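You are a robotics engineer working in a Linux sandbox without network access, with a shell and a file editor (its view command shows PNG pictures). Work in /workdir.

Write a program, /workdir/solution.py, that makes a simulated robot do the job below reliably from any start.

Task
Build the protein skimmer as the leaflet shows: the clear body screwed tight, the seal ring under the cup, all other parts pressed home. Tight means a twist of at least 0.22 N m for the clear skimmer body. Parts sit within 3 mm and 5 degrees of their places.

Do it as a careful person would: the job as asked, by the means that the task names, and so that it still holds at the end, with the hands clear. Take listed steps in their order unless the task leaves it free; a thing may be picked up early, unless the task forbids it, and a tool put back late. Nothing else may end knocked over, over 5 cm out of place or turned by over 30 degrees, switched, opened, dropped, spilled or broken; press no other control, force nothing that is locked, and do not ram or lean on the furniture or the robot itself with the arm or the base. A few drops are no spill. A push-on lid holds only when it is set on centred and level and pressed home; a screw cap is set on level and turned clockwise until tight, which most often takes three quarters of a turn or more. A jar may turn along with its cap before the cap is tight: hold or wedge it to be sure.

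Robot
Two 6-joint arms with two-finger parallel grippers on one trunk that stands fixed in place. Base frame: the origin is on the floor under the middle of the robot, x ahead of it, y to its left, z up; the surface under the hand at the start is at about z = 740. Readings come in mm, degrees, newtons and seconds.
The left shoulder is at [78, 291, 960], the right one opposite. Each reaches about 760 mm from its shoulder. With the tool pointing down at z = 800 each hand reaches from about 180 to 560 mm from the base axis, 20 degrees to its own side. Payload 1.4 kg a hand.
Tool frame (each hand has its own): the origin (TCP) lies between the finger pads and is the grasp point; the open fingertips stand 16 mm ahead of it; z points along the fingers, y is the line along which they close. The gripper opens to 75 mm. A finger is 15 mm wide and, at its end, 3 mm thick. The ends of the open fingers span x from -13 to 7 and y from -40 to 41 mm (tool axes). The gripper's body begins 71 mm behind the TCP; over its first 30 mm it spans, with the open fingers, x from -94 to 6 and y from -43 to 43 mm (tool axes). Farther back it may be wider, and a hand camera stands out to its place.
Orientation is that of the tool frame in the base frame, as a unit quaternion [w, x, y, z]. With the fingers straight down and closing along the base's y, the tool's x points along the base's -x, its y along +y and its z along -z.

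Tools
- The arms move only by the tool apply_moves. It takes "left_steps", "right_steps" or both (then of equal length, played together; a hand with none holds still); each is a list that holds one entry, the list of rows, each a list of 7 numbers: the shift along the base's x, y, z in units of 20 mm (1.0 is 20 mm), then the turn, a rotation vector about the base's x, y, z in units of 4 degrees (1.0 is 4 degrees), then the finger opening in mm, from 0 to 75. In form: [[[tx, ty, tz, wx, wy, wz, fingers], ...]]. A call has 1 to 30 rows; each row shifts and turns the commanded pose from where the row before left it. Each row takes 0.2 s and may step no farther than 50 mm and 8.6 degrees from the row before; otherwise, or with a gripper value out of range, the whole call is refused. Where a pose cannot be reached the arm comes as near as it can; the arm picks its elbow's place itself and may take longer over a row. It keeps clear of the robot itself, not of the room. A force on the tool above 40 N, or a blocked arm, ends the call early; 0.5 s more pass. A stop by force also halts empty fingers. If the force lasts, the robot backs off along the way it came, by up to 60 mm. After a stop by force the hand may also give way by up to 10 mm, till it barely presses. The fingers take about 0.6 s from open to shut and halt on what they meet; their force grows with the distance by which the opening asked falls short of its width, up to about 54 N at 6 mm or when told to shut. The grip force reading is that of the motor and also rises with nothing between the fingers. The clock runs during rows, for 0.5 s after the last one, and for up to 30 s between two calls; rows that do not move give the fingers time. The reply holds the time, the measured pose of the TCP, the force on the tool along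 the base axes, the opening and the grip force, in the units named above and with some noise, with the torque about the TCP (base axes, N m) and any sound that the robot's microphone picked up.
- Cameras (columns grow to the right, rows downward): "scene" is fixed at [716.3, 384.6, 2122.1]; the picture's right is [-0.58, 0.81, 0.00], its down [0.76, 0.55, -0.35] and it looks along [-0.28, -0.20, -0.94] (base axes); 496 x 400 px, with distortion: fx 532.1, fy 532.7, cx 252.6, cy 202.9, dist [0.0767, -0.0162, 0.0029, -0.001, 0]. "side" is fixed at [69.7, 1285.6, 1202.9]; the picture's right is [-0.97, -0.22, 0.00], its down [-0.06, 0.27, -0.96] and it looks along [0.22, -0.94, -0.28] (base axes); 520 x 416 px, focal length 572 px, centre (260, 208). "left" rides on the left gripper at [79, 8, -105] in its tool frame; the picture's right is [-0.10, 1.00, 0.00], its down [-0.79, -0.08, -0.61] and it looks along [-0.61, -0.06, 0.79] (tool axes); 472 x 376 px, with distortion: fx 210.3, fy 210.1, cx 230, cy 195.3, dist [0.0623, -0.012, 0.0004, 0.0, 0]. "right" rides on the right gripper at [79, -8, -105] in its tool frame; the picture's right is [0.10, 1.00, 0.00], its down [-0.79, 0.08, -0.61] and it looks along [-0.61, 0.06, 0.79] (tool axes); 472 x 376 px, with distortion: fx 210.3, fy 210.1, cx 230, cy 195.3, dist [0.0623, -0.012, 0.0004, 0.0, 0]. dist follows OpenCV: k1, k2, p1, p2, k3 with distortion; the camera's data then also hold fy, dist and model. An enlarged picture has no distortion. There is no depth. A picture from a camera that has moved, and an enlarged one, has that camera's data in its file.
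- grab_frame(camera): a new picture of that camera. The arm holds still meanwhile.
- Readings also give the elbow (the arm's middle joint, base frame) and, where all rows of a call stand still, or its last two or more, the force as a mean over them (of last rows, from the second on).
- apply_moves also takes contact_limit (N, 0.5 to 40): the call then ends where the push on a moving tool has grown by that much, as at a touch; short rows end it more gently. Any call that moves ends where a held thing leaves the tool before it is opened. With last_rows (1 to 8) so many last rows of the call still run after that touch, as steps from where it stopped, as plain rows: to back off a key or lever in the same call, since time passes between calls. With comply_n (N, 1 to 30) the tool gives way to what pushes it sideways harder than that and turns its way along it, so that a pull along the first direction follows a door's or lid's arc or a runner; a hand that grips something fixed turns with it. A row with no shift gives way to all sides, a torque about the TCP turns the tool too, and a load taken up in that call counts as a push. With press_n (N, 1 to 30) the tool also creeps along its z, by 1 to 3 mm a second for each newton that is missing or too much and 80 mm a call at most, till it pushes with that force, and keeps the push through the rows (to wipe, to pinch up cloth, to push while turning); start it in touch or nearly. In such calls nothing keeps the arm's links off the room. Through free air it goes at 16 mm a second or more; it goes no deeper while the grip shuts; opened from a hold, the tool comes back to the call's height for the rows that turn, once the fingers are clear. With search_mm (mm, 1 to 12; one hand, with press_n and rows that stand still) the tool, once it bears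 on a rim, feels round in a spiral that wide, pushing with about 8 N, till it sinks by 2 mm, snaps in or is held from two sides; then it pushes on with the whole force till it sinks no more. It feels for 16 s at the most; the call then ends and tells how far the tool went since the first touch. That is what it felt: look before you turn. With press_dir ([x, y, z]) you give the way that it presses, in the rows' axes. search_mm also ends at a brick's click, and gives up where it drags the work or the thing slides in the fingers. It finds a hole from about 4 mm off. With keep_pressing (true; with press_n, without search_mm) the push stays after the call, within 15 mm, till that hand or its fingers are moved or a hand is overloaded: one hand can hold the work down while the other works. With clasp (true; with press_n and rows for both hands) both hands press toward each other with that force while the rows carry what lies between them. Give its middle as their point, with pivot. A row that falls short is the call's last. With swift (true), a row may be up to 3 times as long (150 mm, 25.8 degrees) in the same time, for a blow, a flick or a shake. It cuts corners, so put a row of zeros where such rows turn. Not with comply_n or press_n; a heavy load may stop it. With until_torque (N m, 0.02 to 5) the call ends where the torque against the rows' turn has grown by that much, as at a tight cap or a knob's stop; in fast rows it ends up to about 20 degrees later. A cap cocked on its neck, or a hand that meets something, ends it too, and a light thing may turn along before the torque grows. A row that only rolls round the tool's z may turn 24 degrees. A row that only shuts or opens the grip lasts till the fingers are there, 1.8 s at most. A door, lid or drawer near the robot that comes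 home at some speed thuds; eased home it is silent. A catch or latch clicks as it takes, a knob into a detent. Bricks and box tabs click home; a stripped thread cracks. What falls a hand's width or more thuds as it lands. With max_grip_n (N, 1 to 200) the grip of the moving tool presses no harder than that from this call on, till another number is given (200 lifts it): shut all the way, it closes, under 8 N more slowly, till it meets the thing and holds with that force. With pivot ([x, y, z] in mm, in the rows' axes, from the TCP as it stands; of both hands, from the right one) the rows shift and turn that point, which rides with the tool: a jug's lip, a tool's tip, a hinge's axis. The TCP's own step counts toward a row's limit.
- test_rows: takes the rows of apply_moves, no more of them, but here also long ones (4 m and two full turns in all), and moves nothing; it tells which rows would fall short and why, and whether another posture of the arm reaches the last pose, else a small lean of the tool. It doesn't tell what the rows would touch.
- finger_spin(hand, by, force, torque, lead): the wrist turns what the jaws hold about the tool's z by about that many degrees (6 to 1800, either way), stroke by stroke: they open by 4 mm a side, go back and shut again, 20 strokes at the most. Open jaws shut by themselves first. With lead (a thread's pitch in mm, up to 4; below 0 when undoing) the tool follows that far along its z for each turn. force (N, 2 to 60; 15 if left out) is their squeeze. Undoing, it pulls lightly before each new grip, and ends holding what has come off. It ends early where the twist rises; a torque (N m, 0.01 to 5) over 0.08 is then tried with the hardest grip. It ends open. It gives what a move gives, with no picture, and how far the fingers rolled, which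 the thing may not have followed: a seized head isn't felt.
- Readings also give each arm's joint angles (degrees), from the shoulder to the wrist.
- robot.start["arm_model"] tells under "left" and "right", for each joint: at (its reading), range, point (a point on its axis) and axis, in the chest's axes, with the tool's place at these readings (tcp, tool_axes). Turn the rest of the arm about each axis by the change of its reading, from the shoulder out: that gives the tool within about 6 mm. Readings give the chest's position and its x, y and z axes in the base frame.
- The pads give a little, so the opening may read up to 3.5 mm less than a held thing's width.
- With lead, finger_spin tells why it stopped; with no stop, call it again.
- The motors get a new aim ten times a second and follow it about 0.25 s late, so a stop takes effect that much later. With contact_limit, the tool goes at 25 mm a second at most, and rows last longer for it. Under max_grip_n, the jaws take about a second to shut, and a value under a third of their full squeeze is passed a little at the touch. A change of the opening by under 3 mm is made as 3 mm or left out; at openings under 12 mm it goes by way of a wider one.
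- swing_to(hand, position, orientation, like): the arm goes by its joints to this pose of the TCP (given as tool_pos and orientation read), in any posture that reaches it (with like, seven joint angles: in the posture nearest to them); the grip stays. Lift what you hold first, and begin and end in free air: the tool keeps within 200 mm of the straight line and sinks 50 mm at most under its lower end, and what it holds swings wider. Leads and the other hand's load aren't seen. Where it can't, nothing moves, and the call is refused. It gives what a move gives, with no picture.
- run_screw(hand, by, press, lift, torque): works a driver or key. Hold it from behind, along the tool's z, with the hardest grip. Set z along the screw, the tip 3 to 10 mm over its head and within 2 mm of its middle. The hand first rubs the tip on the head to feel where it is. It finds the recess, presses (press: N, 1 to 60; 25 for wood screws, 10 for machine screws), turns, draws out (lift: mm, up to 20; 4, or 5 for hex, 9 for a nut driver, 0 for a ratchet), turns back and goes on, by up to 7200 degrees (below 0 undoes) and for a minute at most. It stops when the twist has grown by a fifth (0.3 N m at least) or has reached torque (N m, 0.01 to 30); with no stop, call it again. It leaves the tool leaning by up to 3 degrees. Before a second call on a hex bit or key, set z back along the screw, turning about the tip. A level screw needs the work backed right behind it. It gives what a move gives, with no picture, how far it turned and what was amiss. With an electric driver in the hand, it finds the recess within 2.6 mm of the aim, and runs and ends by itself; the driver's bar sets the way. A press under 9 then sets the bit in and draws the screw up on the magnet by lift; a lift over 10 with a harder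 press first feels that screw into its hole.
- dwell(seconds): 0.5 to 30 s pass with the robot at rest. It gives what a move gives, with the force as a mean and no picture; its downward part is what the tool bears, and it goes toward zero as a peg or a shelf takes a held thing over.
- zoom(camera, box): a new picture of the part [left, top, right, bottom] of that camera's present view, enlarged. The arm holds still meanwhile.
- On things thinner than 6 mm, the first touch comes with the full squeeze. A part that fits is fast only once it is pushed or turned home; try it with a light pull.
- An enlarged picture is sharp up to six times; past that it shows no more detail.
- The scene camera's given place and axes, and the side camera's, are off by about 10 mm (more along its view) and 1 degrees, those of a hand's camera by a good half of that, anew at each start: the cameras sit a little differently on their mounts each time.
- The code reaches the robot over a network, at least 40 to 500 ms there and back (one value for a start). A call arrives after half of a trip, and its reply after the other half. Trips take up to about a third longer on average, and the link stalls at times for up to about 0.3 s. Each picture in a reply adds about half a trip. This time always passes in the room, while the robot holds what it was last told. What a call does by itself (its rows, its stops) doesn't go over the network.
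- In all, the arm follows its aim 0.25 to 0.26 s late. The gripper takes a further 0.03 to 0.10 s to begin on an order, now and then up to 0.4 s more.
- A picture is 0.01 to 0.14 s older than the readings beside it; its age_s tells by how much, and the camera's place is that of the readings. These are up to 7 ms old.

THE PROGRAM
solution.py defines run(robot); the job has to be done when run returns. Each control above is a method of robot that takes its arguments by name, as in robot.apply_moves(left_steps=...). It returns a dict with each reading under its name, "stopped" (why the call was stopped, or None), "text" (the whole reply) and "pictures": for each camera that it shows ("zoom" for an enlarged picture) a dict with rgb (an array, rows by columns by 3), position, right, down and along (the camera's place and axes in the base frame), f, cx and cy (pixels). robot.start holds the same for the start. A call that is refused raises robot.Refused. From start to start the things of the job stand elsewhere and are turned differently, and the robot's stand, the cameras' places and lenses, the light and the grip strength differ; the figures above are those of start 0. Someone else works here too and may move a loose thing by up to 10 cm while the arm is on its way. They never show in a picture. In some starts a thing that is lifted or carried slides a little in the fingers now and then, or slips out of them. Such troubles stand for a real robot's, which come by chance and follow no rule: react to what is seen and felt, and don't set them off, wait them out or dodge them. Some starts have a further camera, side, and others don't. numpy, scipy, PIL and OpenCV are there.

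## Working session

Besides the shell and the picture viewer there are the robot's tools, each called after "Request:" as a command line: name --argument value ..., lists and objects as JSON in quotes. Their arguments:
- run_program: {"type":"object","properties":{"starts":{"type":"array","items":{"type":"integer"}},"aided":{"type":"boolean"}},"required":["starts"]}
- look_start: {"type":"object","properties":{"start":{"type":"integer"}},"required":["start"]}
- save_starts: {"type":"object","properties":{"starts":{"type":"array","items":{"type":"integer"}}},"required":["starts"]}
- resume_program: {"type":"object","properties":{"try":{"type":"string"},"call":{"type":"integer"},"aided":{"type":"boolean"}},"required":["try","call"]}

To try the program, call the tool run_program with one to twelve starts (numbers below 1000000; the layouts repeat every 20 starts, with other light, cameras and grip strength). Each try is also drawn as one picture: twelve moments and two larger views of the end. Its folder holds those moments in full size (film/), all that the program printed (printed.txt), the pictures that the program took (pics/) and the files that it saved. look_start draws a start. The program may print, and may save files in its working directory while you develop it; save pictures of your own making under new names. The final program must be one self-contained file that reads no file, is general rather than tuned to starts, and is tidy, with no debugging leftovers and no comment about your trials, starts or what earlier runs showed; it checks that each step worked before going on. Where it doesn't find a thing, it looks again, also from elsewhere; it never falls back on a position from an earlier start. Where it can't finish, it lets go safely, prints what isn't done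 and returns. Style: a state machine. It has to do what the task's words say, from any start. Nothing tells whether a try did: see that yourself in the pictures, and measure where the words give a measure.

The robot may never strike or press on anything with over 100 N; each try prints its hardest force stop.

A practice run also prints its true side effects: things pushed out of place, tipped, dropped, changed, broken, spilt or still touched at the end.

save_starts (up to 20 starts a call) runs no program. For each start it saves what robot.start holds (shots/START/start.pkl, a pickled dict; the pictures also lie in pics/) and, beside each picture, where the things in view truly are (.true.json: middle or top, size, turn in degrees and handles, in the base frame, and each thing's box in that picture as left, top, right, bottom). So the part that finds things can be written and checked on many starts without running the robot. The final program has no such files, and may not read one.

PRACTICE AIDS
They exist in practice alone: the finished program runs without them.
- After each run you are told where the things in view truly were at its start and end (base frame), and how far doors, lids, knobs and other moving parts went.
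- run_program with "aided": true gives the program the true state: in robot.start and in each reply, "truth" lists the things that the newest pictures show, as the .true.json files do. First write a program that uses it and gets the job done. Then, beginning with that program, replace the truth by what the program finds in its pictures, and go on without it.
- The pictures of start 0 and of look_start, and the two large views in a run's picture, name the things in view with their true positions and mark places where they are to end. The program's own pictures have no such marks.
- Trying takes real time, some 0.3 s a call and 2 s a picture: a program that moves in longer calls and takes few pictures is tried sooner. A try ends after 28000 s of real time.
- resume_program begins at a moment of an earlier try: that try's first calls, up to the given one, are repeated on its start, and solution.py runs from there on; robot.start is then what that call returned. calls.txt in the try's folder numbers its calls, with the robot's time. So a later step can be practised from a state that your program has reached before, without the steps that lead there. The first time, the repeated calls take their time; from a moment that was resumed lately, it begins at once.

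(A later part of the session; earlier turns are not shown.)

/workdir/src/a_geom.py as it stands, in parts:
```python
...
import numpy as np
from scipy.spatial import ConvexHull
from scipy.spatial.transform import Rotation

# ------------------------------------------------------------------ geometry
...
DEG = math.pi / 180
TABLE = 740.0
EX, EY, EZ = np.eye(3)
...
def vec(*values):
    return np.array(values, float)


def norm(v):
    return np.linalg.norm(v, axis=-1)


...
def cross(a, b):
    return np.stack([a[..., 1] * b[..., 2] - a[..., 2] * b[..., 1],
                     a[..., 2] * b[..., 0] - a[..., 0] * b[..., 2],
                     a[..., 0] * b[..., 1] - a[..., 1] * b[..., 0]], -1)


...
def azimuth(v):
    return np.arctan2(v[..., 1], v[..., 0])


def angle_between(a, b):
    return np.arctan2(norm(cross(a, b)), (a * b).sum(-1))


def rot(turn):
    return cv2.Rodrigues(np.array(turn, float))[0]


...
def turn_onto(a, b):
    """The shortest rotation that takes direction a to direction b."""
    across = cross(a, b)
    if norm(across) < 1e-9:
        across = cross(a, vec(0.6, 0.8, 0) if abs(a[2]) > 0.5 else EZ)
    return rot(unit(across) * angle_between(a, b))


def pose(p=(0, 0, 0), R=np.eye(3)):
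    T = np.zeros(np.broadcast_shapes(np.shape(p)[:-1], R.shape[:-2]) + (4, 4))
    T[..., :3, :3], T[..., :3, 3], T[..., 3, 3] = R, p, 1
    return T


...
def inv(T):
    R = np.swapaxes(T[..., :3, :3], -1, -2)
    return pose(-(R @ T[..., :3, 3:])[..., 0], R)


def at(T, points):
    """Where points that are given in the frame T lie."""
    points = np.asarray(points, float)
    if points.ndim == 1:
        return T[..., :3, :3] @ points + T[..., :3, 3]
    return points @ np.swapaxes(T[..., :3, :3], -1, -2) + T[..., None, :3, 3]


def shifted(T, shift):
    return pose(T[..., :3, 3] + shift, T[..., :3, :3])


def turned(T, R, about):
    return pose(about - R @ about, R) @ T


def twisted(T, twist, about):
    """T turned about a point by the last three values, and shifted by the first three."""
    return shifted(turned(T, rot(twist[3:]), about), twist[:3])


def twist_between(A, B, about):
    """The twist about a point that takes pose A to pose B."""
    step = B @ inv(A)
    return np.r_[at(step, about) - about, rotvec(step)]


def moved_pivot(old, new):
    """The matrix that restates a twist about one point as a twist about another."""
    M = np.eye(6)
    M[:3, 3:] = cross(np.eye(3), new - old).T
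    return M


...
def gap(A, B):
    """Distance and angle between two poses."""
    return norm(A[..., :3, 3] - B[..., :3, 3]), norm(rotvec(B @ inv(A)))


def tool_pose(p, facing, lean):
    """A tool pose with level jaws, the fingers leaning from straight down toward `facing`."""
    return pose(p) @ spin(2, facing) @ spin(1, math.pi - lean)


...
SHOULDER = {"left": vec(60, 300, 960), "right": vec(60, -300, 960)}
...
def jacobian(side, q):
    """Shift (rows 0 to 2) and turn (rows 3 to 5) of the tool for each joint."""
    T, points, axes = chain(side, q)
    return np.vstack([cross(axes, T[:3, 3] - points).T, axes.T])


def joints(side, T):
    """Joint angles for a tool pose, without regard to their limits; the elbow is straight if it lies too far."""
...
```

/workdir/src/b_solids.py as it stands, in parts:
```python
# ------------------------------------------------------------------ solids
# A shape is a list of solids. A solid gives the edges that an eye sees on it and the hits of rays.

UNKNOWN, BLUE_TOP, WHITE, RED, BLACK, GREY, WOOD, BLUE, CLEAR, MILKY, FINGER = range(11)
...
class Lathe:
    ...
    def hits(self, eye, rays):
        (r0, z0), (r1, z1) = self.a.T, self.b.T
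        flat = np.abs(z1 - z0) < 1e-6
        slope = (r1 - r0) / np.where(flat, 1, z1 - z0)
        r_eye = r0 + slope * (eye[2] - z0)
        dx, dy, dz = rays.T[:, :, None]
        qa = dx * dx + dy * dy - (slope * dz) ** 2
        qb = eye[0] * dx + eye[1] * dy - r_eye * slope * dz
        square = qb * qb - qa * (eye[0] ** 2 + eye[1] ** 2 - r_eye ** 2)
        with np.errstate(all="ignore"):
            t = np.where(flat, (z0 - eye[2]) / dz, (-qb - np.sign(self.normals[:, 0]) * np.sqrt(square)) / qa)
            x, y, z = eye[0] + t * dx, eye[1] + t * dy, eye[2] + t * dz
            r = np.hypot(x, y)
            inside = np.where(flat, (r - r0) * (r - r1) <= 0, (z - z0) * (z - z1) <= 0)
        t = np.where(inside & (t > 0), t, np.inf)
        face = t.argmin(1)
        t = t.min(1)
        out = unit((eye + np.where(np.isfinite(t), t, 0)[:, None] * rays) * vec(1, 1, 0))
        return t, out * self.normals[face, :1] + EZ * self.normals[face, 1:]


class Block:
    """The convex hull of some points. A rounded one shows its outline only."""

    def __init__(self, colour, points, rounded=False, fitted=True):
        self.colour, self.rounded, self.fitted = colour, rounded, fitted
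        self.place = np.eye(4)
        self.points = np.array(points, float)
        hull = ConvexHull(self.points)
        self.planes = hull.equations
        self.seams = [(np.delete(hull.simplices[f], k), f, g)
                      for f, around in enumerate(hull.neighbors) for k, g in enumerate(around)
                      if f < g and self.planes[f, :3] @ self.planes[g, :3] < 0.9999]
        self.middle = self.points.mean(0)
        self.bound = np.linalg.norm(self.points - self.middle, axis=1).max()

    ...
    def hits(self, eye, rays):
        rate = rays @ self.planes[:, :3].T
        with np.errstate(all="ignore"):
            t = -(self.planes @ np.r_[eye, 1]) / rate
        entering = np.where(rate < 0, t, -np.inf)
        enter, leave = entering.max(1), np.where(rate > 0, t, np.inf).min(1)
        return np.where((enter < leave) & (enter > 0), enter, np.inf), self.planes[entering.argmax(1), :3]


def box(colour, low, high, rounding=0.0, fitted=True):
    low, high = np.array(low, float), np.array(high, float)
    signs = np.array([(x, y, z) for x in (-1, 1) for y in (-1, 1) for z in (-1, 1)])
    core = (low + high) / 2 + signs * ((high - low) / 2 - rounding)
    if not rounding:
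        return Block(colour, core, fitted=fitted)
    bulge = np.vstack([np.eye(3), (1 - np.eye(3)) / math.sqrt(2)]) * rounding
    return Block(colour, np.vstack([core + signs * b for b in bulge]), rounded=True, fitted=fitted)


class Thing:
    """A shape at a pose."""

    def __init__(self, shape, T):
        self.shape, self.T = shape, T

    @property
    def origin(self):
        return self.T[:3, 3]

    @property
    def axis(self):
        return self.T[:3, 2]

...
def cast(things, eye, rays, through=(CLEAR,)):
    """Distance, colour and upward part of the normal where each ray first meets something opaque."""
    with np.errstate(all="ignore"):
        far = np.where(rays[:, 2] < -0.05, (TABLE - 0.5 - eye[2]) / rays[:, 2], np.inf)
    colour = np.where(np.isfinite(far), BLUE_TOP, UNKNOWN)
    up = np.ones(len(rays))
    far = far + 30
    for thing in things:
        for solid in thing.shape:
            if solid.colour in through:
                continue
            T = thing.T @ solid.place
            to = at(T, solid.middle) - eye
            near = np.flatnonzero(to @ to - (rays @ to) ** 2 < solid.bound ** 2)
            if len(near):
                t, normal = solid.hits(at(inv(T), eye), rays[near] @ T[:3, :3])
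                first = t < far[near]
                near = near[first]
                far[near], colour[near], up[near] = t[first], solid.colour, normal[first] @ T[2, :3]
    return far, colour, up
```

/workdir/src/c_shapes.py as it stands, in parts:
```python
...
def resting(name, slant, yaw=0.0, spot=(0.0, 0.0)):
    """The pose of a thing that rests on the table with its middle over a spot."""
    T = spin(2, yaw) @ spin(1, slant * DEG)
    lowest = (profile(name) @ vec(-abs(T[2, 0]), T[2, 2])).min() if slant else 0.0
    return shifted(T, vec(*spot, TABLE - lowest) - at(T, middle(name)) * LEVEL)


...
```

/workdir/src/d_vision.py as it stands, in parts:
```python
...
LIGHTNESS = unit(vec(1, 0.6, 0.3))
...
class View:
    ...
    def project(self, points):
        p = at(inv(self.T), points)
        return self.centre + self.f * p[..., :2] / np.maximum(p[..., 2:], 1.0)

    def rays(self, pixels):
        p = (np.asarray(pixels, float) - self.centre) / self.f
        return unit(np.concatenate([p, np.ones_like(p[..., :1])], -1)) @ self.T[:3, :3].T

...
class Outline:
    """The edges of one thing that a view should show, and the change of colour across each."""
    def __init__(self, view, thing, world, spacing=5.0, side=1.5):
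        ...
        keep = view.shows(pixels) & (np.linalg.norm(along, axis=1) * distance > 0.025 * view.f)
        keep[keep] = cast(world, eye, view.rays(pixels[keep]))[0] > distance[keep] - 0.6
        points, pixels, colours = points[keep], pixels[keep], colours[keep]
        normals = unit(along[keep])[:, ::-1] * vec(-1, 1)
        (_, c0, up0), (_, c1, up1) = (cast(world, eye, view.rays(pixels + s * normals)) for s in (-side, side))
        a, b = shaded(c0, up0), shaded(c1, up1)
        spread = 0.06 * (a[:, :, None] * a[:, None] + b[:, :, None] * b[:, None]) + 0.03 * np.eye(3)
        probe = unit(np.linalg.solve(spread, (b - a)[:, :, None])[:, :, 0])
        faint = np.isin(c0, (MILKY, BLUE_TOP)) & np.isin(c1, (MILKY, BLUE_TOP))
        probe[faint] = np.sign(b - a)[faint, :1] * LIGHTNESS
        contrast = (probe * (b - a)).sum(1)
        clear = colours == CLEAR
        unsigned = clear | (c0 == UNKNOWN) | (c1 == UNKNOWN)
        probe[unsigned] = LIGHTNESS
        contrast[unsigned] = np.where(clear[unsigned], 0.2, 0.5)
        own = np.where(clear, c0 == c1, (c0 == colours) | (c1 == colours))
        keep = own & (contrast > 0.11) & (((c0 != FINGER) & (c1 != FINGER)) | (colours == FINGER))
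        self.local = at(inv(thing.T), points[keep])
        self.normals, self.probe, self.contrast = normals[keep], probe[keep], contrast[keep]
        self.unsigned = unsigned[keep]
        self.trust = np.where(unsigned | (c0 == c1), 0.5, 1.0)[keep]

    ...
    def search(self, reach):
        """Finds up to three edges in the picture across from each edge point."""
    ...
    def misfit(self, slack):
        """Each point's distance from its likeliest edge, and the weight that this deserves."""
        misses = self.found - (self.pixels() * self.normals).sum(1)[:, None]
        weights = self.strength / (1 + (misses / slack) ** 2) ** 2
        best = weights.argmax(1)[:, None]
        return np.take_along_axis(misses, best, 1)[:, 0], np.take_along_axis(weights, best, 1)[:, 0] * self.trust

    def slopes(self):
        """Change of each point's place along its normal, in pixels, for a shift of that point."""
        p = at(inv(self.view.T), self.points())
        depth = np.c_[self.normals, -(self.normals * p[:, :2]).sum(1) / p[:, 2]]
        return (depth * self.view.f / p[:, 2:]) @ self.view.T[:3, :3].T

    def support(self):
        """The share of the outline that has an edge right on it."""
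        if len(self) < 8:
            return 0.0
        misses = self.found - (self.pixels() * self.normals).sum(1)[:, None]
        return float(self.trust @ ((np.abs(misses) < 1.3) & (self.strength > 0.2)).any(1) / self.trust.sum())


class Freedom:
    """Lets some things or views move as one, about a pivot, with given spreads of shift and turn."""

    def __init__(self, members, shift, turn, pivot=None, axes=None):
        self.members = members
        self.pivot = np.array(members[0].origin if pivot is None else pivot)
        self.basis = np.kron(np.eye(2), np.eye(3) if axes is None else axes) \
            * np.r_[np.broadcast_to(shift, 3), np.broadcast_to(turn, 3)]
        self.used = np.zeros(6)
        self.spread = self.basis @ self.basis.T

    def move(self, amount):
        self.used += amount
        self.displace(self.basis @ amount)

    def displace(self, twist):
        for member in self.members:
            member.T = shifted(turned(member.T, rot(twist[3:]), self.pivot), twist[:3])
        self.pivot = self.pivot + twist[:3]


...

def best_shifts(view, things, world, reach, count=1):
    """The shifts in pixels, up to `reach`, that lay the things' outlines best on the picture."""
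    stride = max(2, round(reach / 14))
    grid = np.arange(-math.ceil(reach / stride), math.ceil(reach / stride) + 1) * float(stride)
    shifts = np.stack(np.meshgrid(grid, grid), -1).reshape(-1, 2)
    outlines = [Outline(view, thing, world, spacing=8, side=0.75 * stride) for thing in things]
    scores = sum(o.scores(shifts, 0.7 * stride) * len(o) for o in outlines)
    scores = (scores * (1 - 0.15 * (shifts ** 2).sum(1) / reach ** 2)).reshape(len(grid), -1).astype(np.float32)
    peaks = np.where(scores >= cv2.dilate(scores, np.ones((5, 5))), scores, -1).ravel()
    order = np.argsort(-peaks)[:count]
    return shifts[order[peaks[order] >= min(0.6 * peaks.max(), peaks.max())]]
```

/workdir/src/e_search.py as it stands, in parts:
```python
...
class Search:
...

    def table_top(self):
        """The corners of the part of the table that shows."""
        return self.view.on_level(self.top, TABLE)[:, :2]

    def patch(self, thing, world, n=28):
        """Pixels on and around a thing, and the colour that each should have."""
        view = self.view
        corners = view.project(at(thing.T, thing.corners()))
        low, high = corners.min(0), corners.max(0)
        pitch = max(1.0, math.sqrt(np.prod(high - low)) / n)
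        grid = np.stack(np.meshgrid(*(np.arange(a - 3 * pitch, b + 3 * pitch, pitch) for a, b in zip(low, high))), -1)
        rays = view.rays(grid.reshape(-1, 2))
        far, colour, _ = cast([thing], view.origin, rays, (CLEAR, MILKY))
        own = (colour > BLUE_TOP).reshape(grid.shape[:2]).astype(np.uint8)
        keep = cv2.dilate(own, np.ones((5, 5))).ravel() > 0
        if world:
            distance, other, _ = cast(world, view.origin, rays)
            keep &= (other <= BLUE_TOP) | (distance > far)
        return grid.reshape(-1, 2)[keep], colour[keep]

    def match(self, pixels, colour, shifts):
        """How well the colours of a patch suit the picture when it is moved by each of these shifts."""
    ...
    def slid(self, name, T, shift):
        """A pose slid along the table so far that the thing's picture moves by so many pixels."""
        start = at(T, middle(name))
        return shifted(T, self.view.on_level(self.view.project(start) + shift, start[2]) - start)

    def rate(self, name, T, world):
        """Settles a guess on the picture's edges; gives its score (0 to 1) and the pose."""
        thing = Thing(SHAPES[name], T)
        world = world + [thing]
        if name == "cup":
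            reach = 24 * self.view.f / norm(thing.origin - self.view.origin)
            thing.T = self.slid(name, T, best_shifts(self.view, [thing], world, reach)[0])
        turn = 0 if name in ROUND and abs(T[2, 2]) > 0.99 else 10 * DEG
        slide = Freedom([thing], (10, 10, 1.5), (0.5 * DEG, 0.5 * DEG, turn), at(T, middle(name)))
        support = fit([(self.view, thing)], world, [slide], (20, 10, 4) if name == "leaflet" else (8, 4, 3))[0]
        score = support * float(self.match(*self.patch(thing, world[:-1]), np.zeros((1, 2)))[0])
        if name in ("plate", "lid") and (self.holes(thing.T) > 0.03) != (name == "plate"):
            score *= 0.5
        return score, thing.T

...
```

View /workdir/tmp/a.png

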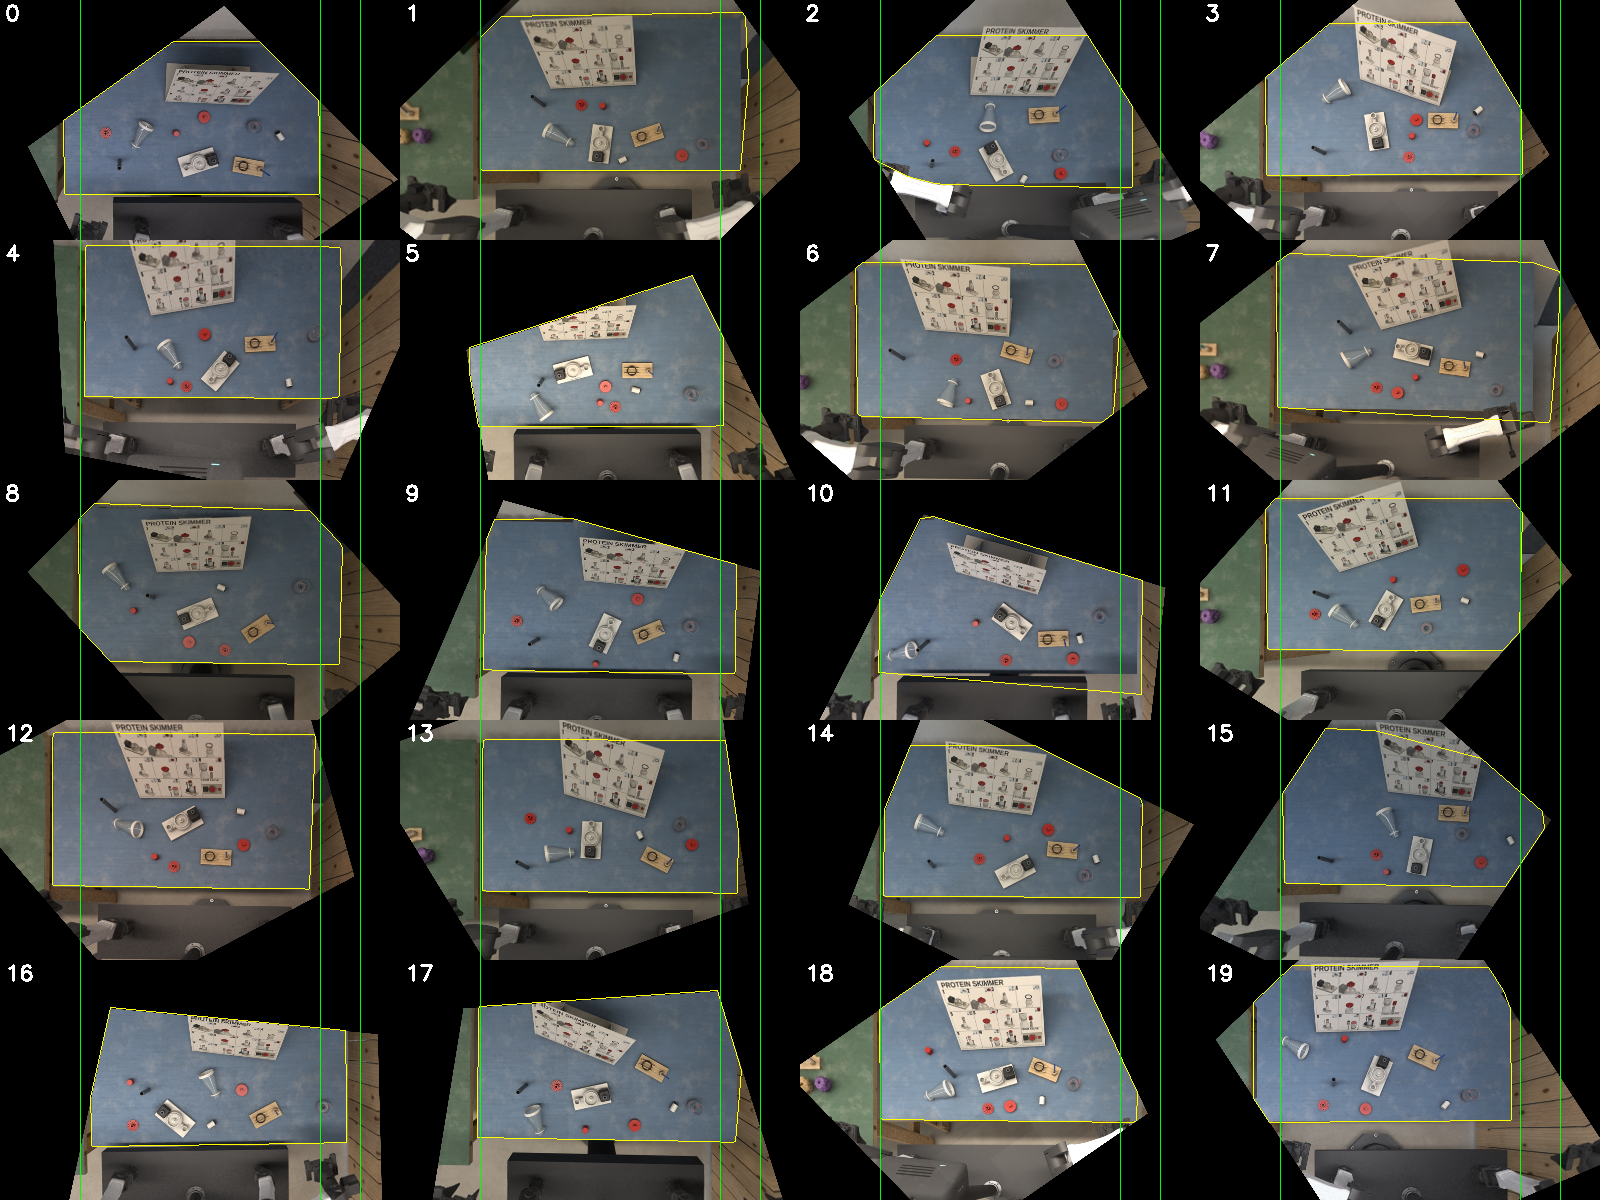

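```bash
cd /workdir && python3 - <<'E'
s=open('src/e_search.py').read()
a=s.index('    def table_top('); b=s.index('    def patch(')
s=s[:a]+'''    def near_edge(self):
        """The x at which the table begins."""
        grid = np.stack(np.meshgrid(np.arange(100.0, 500, 4), np.arange(-400.0, 400, 10), [TABLE]), -1)[:, :, 0]
        bare = cv2.remap(self.maps[BLUE_TOP], self.view.project(grid).astype(np.float32), None, cv2.INTER_LINEAR)
        return grid[0, np.cumsum(bare.mean(0) - 0.5).argmin(), 0] + 4

'''+s[b:]
s=s.replace("return grid.reshape(-1, 2)[keep], colour[keep]","return grid.reshape(-1, 2)[keep], np.maximum(colour[keep], BLUE_TOP)")
open('src/e_search.py','w').write(s)

s=open('src/d_vision.py').read()
s=s.replace('''        probe[unsigned] = LIGHTNESS
        contrast[unsigned] = np.where(clear[unsigned], 0.2, 0.5)
''','''        probe[clear], contrast[clear] = LIGHTNESS, 0.2
''')
s=s.replace("faint = np.isin(c0, (MILKY, BLUE_TOP)) & np.isin(c1, (MILKY, BLUE_TOP))","faint = np.isin(c0, (MILKY, BLUE_TOP, UNKNOWN)) & np.isin(c1, (MILKY, BLUE_TOP, UNKNOWN))")
s=s.replace("self.trust = np.where(unsigned | (c0 == c1), 0.5, 1.0)[keep]","self.trust = np.where(clear | (c0 == c1), 0.5, np.where(unsigned, 0.7, 1.0))[keep]")
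a=s.index('class Freedom'); b=s.index('def best_shifts')
s=s[:a]+'''def spreads(shift, turn, axes=np.eye(3)):
    """The six twists, as columns, that stand for one standard deviation along and about some axes."""
    return np.kron(np.eye(2), axes) * np.r_[np.broadcast_to(shift, 3), np.broadcast_to(turn, 3)]


class Fit:
    """Moves a thing till its outline lies on a picture's edges; `basis` holds the twists that come cheap."""

    def __init__(self, view, thing, others, basis, pivot, start=np.zeros(6), reaches=(8, 4, 3)):
        ghost = Thing(thing.shape, twisted(thing.T, basis @ start, pivot))
        used, H = start.copy(), np.eye(6)
        for reach in reaches:
            outline = Outline(view, ghost, [ghost] + others)
            if len(outline) < 8:
                break
            outline.search(reach)
            for slack in np.geomspace(reach * 0.7, max(0.9, reach * 0.2), 5):
                misses, weights = outline.misfit(slack)
                J = outline.slopes(pivot + basis[:3] @ used) @ basis
                weights = weights / (1.5 * max(1.0, slack / 2)) ** 2
                H = np.eye(6) + J.T @ (J * weights[:, None])
                used += np.linalg.solve(H, J.T @ (misses * weights) - used)
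                ghost.T = twisted(thing.T, basis @ used, pivot)
        self.T, self.twist, self.surprise = ghost.T, basis @ used, float(used @ used)
        self.covariance = basis @ np.linalg.solve(H, basis.T)
        self.support, self.count = outline.support(), len(outline)


'''+s[b:]
s=s.replace('''    def slopes(self):
        """Change of each point's place along its normal, in pixels, for a shift of that point."""
        p = at(inv(self.view.T), self.points())
        depth = np.c_[self.normals, -(self.normals * p[:, :2]).sum(1) / p[:, 2]]
        return (depth * self.view.f / p[:, 2:]) @ self.view.T[:3, :3].T
''','''    def slopes(self, pivot):
        """Change of each point's place along its normal, in pixels, for a twist of the thing about a pivot."""
        points = self.points()
        p = at(inv(self.view.T), points)
        depth = np.c_[self.normals, -(self.normals * p[:, :2]).sum(1) / p[:, 2]]
        shift = (depth * self.view.f / p[:, 2:]) @ self.view.T[:3, :3].T
        return np.c_[shift, cross(points - pivot, shift)]
''')
s=s.replace('''def best_shifts(view, things, world, reach, count=1):
    """The shifts in pixels, up to `reach`, that lay the things' outlines best on the picture."""''','''def best_shifts(view, things, others, reach, count=1):
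    """The shifts in pixels, up to `reach`, that lay the things' outlines best on the picture."""''')
s=s.replace("Outline(view, thing, world, spacing=8, side=0.75 * stride)","Outline(view, thing, things + others, spacing=8, side=0.75 * stride)")
open('src/d_vision.py','w').write(s)

s=open('src/e_search.py').read()
a=s.index('        thing = Thing(SHAPES[name], T)\n        world = world + [thing]'); b=s.index('        if name in ("plate", "lid") and')
s=s[:a]+'''        thing = Thing(SHAPES[name], T)
        if name == "cup":
            reach = 24 * self.view.f / norm(thing.origin - self.view.origin)
            thing.T = self.slid(name, T, best_shifts(self.view, [thing], world, reach)[0])
        turn = 0 if name in ROUND and abs(T[2, 2]) > 0.99 else 10 * DEG
        fit = Fit(self.view, thing, world, spreads((10, 10, 1.5), (0.5 * DEG, 0.5 * DEG, turn)),
                  at(thing.T, middle(name)), reaches=(20, 10, 4) if name == "leaflet" else (8, 4, 3))
        thing.T = fit.T
        score = fit.support * float(self.match(*self.patch(thing, world), np.zeros((1, 2)))[0])
'''+s[b:]
open('src/e_search.py','w').write(s)

s=open('src/b_solids.py').read()
s=s.replace("A solid gives the edges that an eye sees on it and the hits of rays.","A solid gives the edges that an eye sees on it, the hits of rays\n# and the distance of points.")
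s=s.replace('''        return t, out * self.normals[face, :1] + EZ * self.normals[face, 1:]
''','''        return t, out * self.normals[face, :1] + EZ * self.normals[face, 1:]

    def distance(self, points):
        p = np.c_[norm(points[:, :2]), points[:, 2]][:, None]
        real = self.a[:, 0] + self.b[:, 0] > 0
        a, step = self.a[real], (self.b - self.a)[real]
        s = np.clip(((p - a) * step).sum(2) / (step ** 2).sum(1), 0, 1)
        rise = (p[..., 1] - a[:, 1]) / np.where(step[:, 1] == 0, 1e-9, step[:, 1])
        crossings = ((rise >= 0) & (rise < 1) & (p[..., 0] < a[:, 0] + rise * step[:, 0])).sum(1)
        return norm(p - a - s[..., None] * step).min(1) * np.where(crossings % 2, -1, 1)
''')
s=s.replace('''self.planes[entering.argmax(1), :3]
''','''self.planes[entering.argmax(1), :3]

    def distance(self, points):
        gaps = points @ self.faces[:, :3].T + self.faces[:, 3]
        return np.where(gaps.max(1) > 0, norm(np.maximum(gaps, 0)), gaps.max(1))


class Balls:
    """Spheres that stand for an arm."""
    colour, fitted, place = FINGER, False, np.eye(4)

    def __init__(self, centres, radii):
        self.centres, self.radii = centres, radii
        self.middle = centres.mean(0)
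        self.bound = (norm(centres - self.middle) + radii).max()

    def hits(self, eye, rays):
        to = self.centres - eye
        along = rays @ to.T
        square = along ** 2 - (to ** 2).sum(1) + self.radii ** 2
        t = np.where((square > 0) & (along > 0), along - np.sqrt(np.abs(square)), np.inf)
        return t.min(1), -rays

    def distance(self, points):
        return (cdist(points, self.centres) - self.radii).min(1)
''')
s=s.replace('''        self.planes = hull.equations
''','''        self.planes = hull.equations
        self.faces = np.unique(self.planes.round(4), axis=0)
        if rounded:
            self.faces = self.faces[np.abs(self.faces[:, :3]).max(1) > 0.9999]
''')
s=s.replace('''    colour = np.where(np.isfinite(far), BLUE_TOP, UNKNOWN)
''','''        x, y, _ = (eye + rays * far[:, None]).T
        colour = np.where((np.abs(x - 600) < 320) & (np.abs(y) < 560), BLUE_TOP, UNKNOWN)
''')
s+='''

def clearance(centres, radii, things, most=60.0):
    """For stacks of spheres, the least gap between any of a stack and the things; at most `most`."""
    flat, radii = centres.reshape(-1, 3), np.broadcast_to(radii, centres.shape[:-1]).ravel()
    gaps = np.full(len(flat), most)
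    for thing in things:
        local = at(inv(thing.T), flat)
        for solid in thing.shape:
            near = np.flatnonzero(norm(local - at(solid.place, solid.middle)) < solid.bound + radii + gaps)
            if len(near):
                gaps[near] = np.minimum(gaps[near], solid.distance(at(inv(solid.place), local[near])) - radii[near])
    return gaps.reshape(centres.shape[:-1]).min(-1)
'''
open('src/b_solids.py','w').write(s)
s=open('src/a_geom.py').read()
s=s.replace("from scipy.spatial import ConvexHull\n","from scipy.spatial import ConvexHull\nfrom scipy.spatial.distance import cdist\n")
open('src/a_geom.py','w').write(s)
E
cat > src/f_belief.py <<'E'
# ------------------------------------------------------------------ what is believed about poses


class Belief:
    """A Kalman filter over small corrections to everything that is not known exactly."""

    def __init__(self):
        self.P = np.zeros((0, 0))
        self.members = []

    def enlist(self, member, count):
        self.P = np.pad(self.P, (0, count))
        self.members.append(member)
        return slice(len(self.P) - count, len(self.P))

    def learn(self, H, S, mean, covariance):
        """Takes in that H times the corrections, expected to vary by S, has this mean and covariance."""
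        K = np.linalg.solve(S, H @ self.P).T
        self.P -= K @ (S - covariance) @ K.T
        self.P = (self.P + self.P.T) / 2
        for member in self.members:
            member.correct(K[member.slots] @ mean)

    def measure(self, H, values, noise):
        self.learn(H, H @ self.P @ H.T + np.diag(np.square(noise)), values, 0.0)

    def restate(self, slots, rows):
        """Replaces some corrections by linear combinations of all."""
        A = np.eye(len(self.P))
        A[slots] = rows
        self.P = A @ self.P @ A.T


class Frame:
    """A pose that is known only roughly. It rides on its parent, if it has one."""

    def __init__(self, belief, T, parent=None):
        self.belief = belief
        self.slots = belief.enlist(self, 6)
        self.put(T, parent)

    @property
    def T(self):
        return self.parent.T @ self.local if self.parent else self.local

    def put(self, T, parent=None):
        """Sets the pose anew, as exact in the parent's frame."""
        self.parent, self.local = parent, inv(parent.T) @ T if parent else T
        self.belief.P[self.slots] = self.belief.P[:, self.slots] = 0

    def correct(self, step):
        self.local = self.local @ pose(step[:3], rot(step[3:]))

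    def own_slope(self, pivot):
        T = self.T
        return moved_pivot(T[:3, 3], pivot) @ np.kron(np.eye(2), T[:3, :3])

    def slope(self, pivot):
        """The twist of this frame about a pivot for each of the filter's corrections."""
        J = self.parent.slope(pivot) if self.parent else np.zeros((6, len(self.belief.P)))
        J[:, self.slots] += self.own_slope(pivot)
        return J

    def loosen(self, shift, turn, axes=np.eye(3), pivot=None):
        """Allows for an unseen move."""
        B = np.linalg.solve(self.own_slope(self.T[:3, 3] if pivot is None else pivot), spreads(shift, turn, axes))
        self.belief.P[self.slots, self.slots] += B @ B.T

    def hand_over(self, parent):
        """From now on it rides on another parent, or on none."""
        T = self.T
        J = self.slope(T[:3, 3]) - (parent.slope(T[:3, 3]) if parent else 0)
        self.belief.restate(self.slots, np.linalg.solve(self.own_slope(T[:3, 3]), J))
        self.parent, self.local = parent, inv(parent.T) @ T if parent else T

    def doubt(self, other, pivot):
        """The slope and the covariance of this frame's twist against another frame."""
        H = self.slope(pivot) - (other.slope(pivot) if other else 0)
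        return H, H @ self.belief.P @ H.T

    def pin(self, T, pivot, shift, turn, axes=np.eye(3), other=None):
        """Takes in that this frame is at T, within these spreads along and about some axes."""
        A = np.kron(np.eye(2), axes.T)
        self.belief.measure(A @ self.doubt(other, pivot)[0], A @ twist_between(self.T, T, pivot),
                            np.diag(spreads(shift, turn)))


class Part(Frame, Thing):
    """A thing of the job, or one that stands in the way."""

    def __init__(self, belief, name):
        Frame.__init__(self, belief, np.eye(4))
        self.name, self.shape = name, SHAPES[name]
        self.known = False

    @property
    def middle(self):
        return at(self.T, middle(self.name))

    @property
    def slant(self):
        return angle_between(self.axis, EZ) / DEG

    def rest_pose(self):
        """The pose in which it would come to rest on the table from where it is."""
        slant = min(RESTS[self.name], key=lambda s: abs(s - self.slant))
        model = resting(self.name, slant, azimuth(self.axis), self.middle[:2])
        T = turned(self.T, turn_onto(self.axis, model[:3, 2]), self.middle)
        return shifted(T, at(model, middle(self.name)) - self.middle)

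    def stand(self, T, shift, turn):
        """It has been found resting on the table at about T."""
        self.put(T)
        self.put(self.rest_pose())
        self.known = True
        self.jostle(shift, turn)

    def jostle(self, shift, turn):
        """Allows for an unseen move along the table."""
        spins = self.name not in ROUND or abs(self.axis[2]) < 0.99
        self.loosen((shift, shift, 0.1), (0.1 * DEG, 0.1 * DEG, turn if spins else 0.1 * DEG), pivot=self.middle)


class Linkage:
    """Where an arm truly is at given joint readings. Its errors: the joints' zeros, the place and tilt of
    its root, the sag of four joints under the hand's weight, and a rest that wanders as the arm moves."""
    ZEROS, SHIFT, TILT, SAG, WANDER = slice(0, 6), slice(6, 9), slice(9, 12), slice(12, 16), slice(16, 22)
    WANDER_SPREAD = np.r_[[2.0] * 3, [0.4 * DEG] * 3]
    HAND_MIDDLE = vec(-40, 0, -100)

    def __init__(self, belief, side, q):
        self.belief, self.side = belief, side
        self.slots = belief.enlist(self, 22)
        self.errors = np.zeros(22)
        self.errors[self.SAG] = vec(2, 2, 9, 12) * DEG
        usual = joints(side, tool_pose(SHOULDER[side] + vec(340, 0, -80), 0.0, 0.0))
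        self.usual_levers = 0.0
        self.usual_levers = self.levers(usual)
        B = np.diag(np.r_[vec(1.5, 2.5, 2.5, 5, 4, 4) * DEG, [7] * 3, [DEG] * 3, vec(4, 4, 5, 6) * DEG,
                          self.WANDER_SPREAD])
        B[self.SHIFT, self.ZEROS] = -jacobian(side, usual)[:3] @ B[self.ZEROS, self.ZEROS]
        belief.P[self.slots, self.slots] = B @ B.T
        self.q, self.T = q, self.chain(q)[0]

    def levers(self, q):
        T, points, axes = chain(self.side, q)
        arms = at(T, self.HAND_MIDDLE)[..., None, :] - points[..., 1:5, :]
        return cross(axes[..., 1:5, :], arms)[..., 2] / -1000 - self.usual_levers

    def joint_errors(self, q):
        errors = self.errors[self.ZEROS] + 0 * q
        errors[..., 1:5] += self.errors[self.SAG] * self.levers(q)
        return errors

    def root(self):
        return twisted(np.eye(4), self.errors[6:12], SHOULDER[self.side])

    def chain(self, q):
        """The tool's true pose, a point on each joint's axis, and these axes."""
        T, points, axes = chain(self.side, q + self.joint_errors(q))
        root, wander = self.root(), self.errors[self.WANDER]
        T = root @ T
        return pose(T[..., :3, 3] + wander[:3], rot(wander[3:]) @ T[..., :3, :3]), at(root, points), axes @ root[:3, :3].T

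    def solve(self, T):
        """The joint readings at which the tool truly is at T."""
        wander = self.errors[self.WANDER]
        true = joints(self.side, inv(self.root()) @ pose(T[..., :3, 3] - wander[:3], rot(-wander[3:]) @ T[..., :3, :3]))
        q = true - self.errors[self.ZEROS]
        for _ in range(2):
            q = true - self.joint_errors(q)
        return q

    def advance(self, q):
        """Takes in new joint readings."""
        before, self.q, self.T = self.T, q, self.chain(q)[0]
        distance, angle = gap(before, self.T)
        kept = math.exp(-distance / 400 - angle / (70 * DEG))
        wander = np.arange(len(self.belief.P))[self.slots][self.WANDER]
        self.belief.P[wander] *= kept
        self.belief.P[:, wander] *= kept
        self.belief.P[wander, wander] += (1 - kept ** 2) * self.WANDER_SPREAD ** 2
        self.errors[self.WANDER] *= kept
        self.T = self.chain(q)[0]

    def correct(self, step):
        self.errors += step
        self.T = self.chain(self.q)[0]

    def slope(self, pivot):
        T, points, axes = self.chain(self.q)
        by_joint = np.vstack([cross(axes, pivot - points).T, axes.T])
        J = np.zeros((6, len(self.belief.P)))
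        J[:, self.slots] = np.hstack([by_joint, moved_pivot(SHOULDER[self.side], pivot),
                                      by_joint[:, 1:5] * self.levers(self.q), moved_pivot(T[:3, 3], pivot)])
        return J
E
```

```text
(no output)
```

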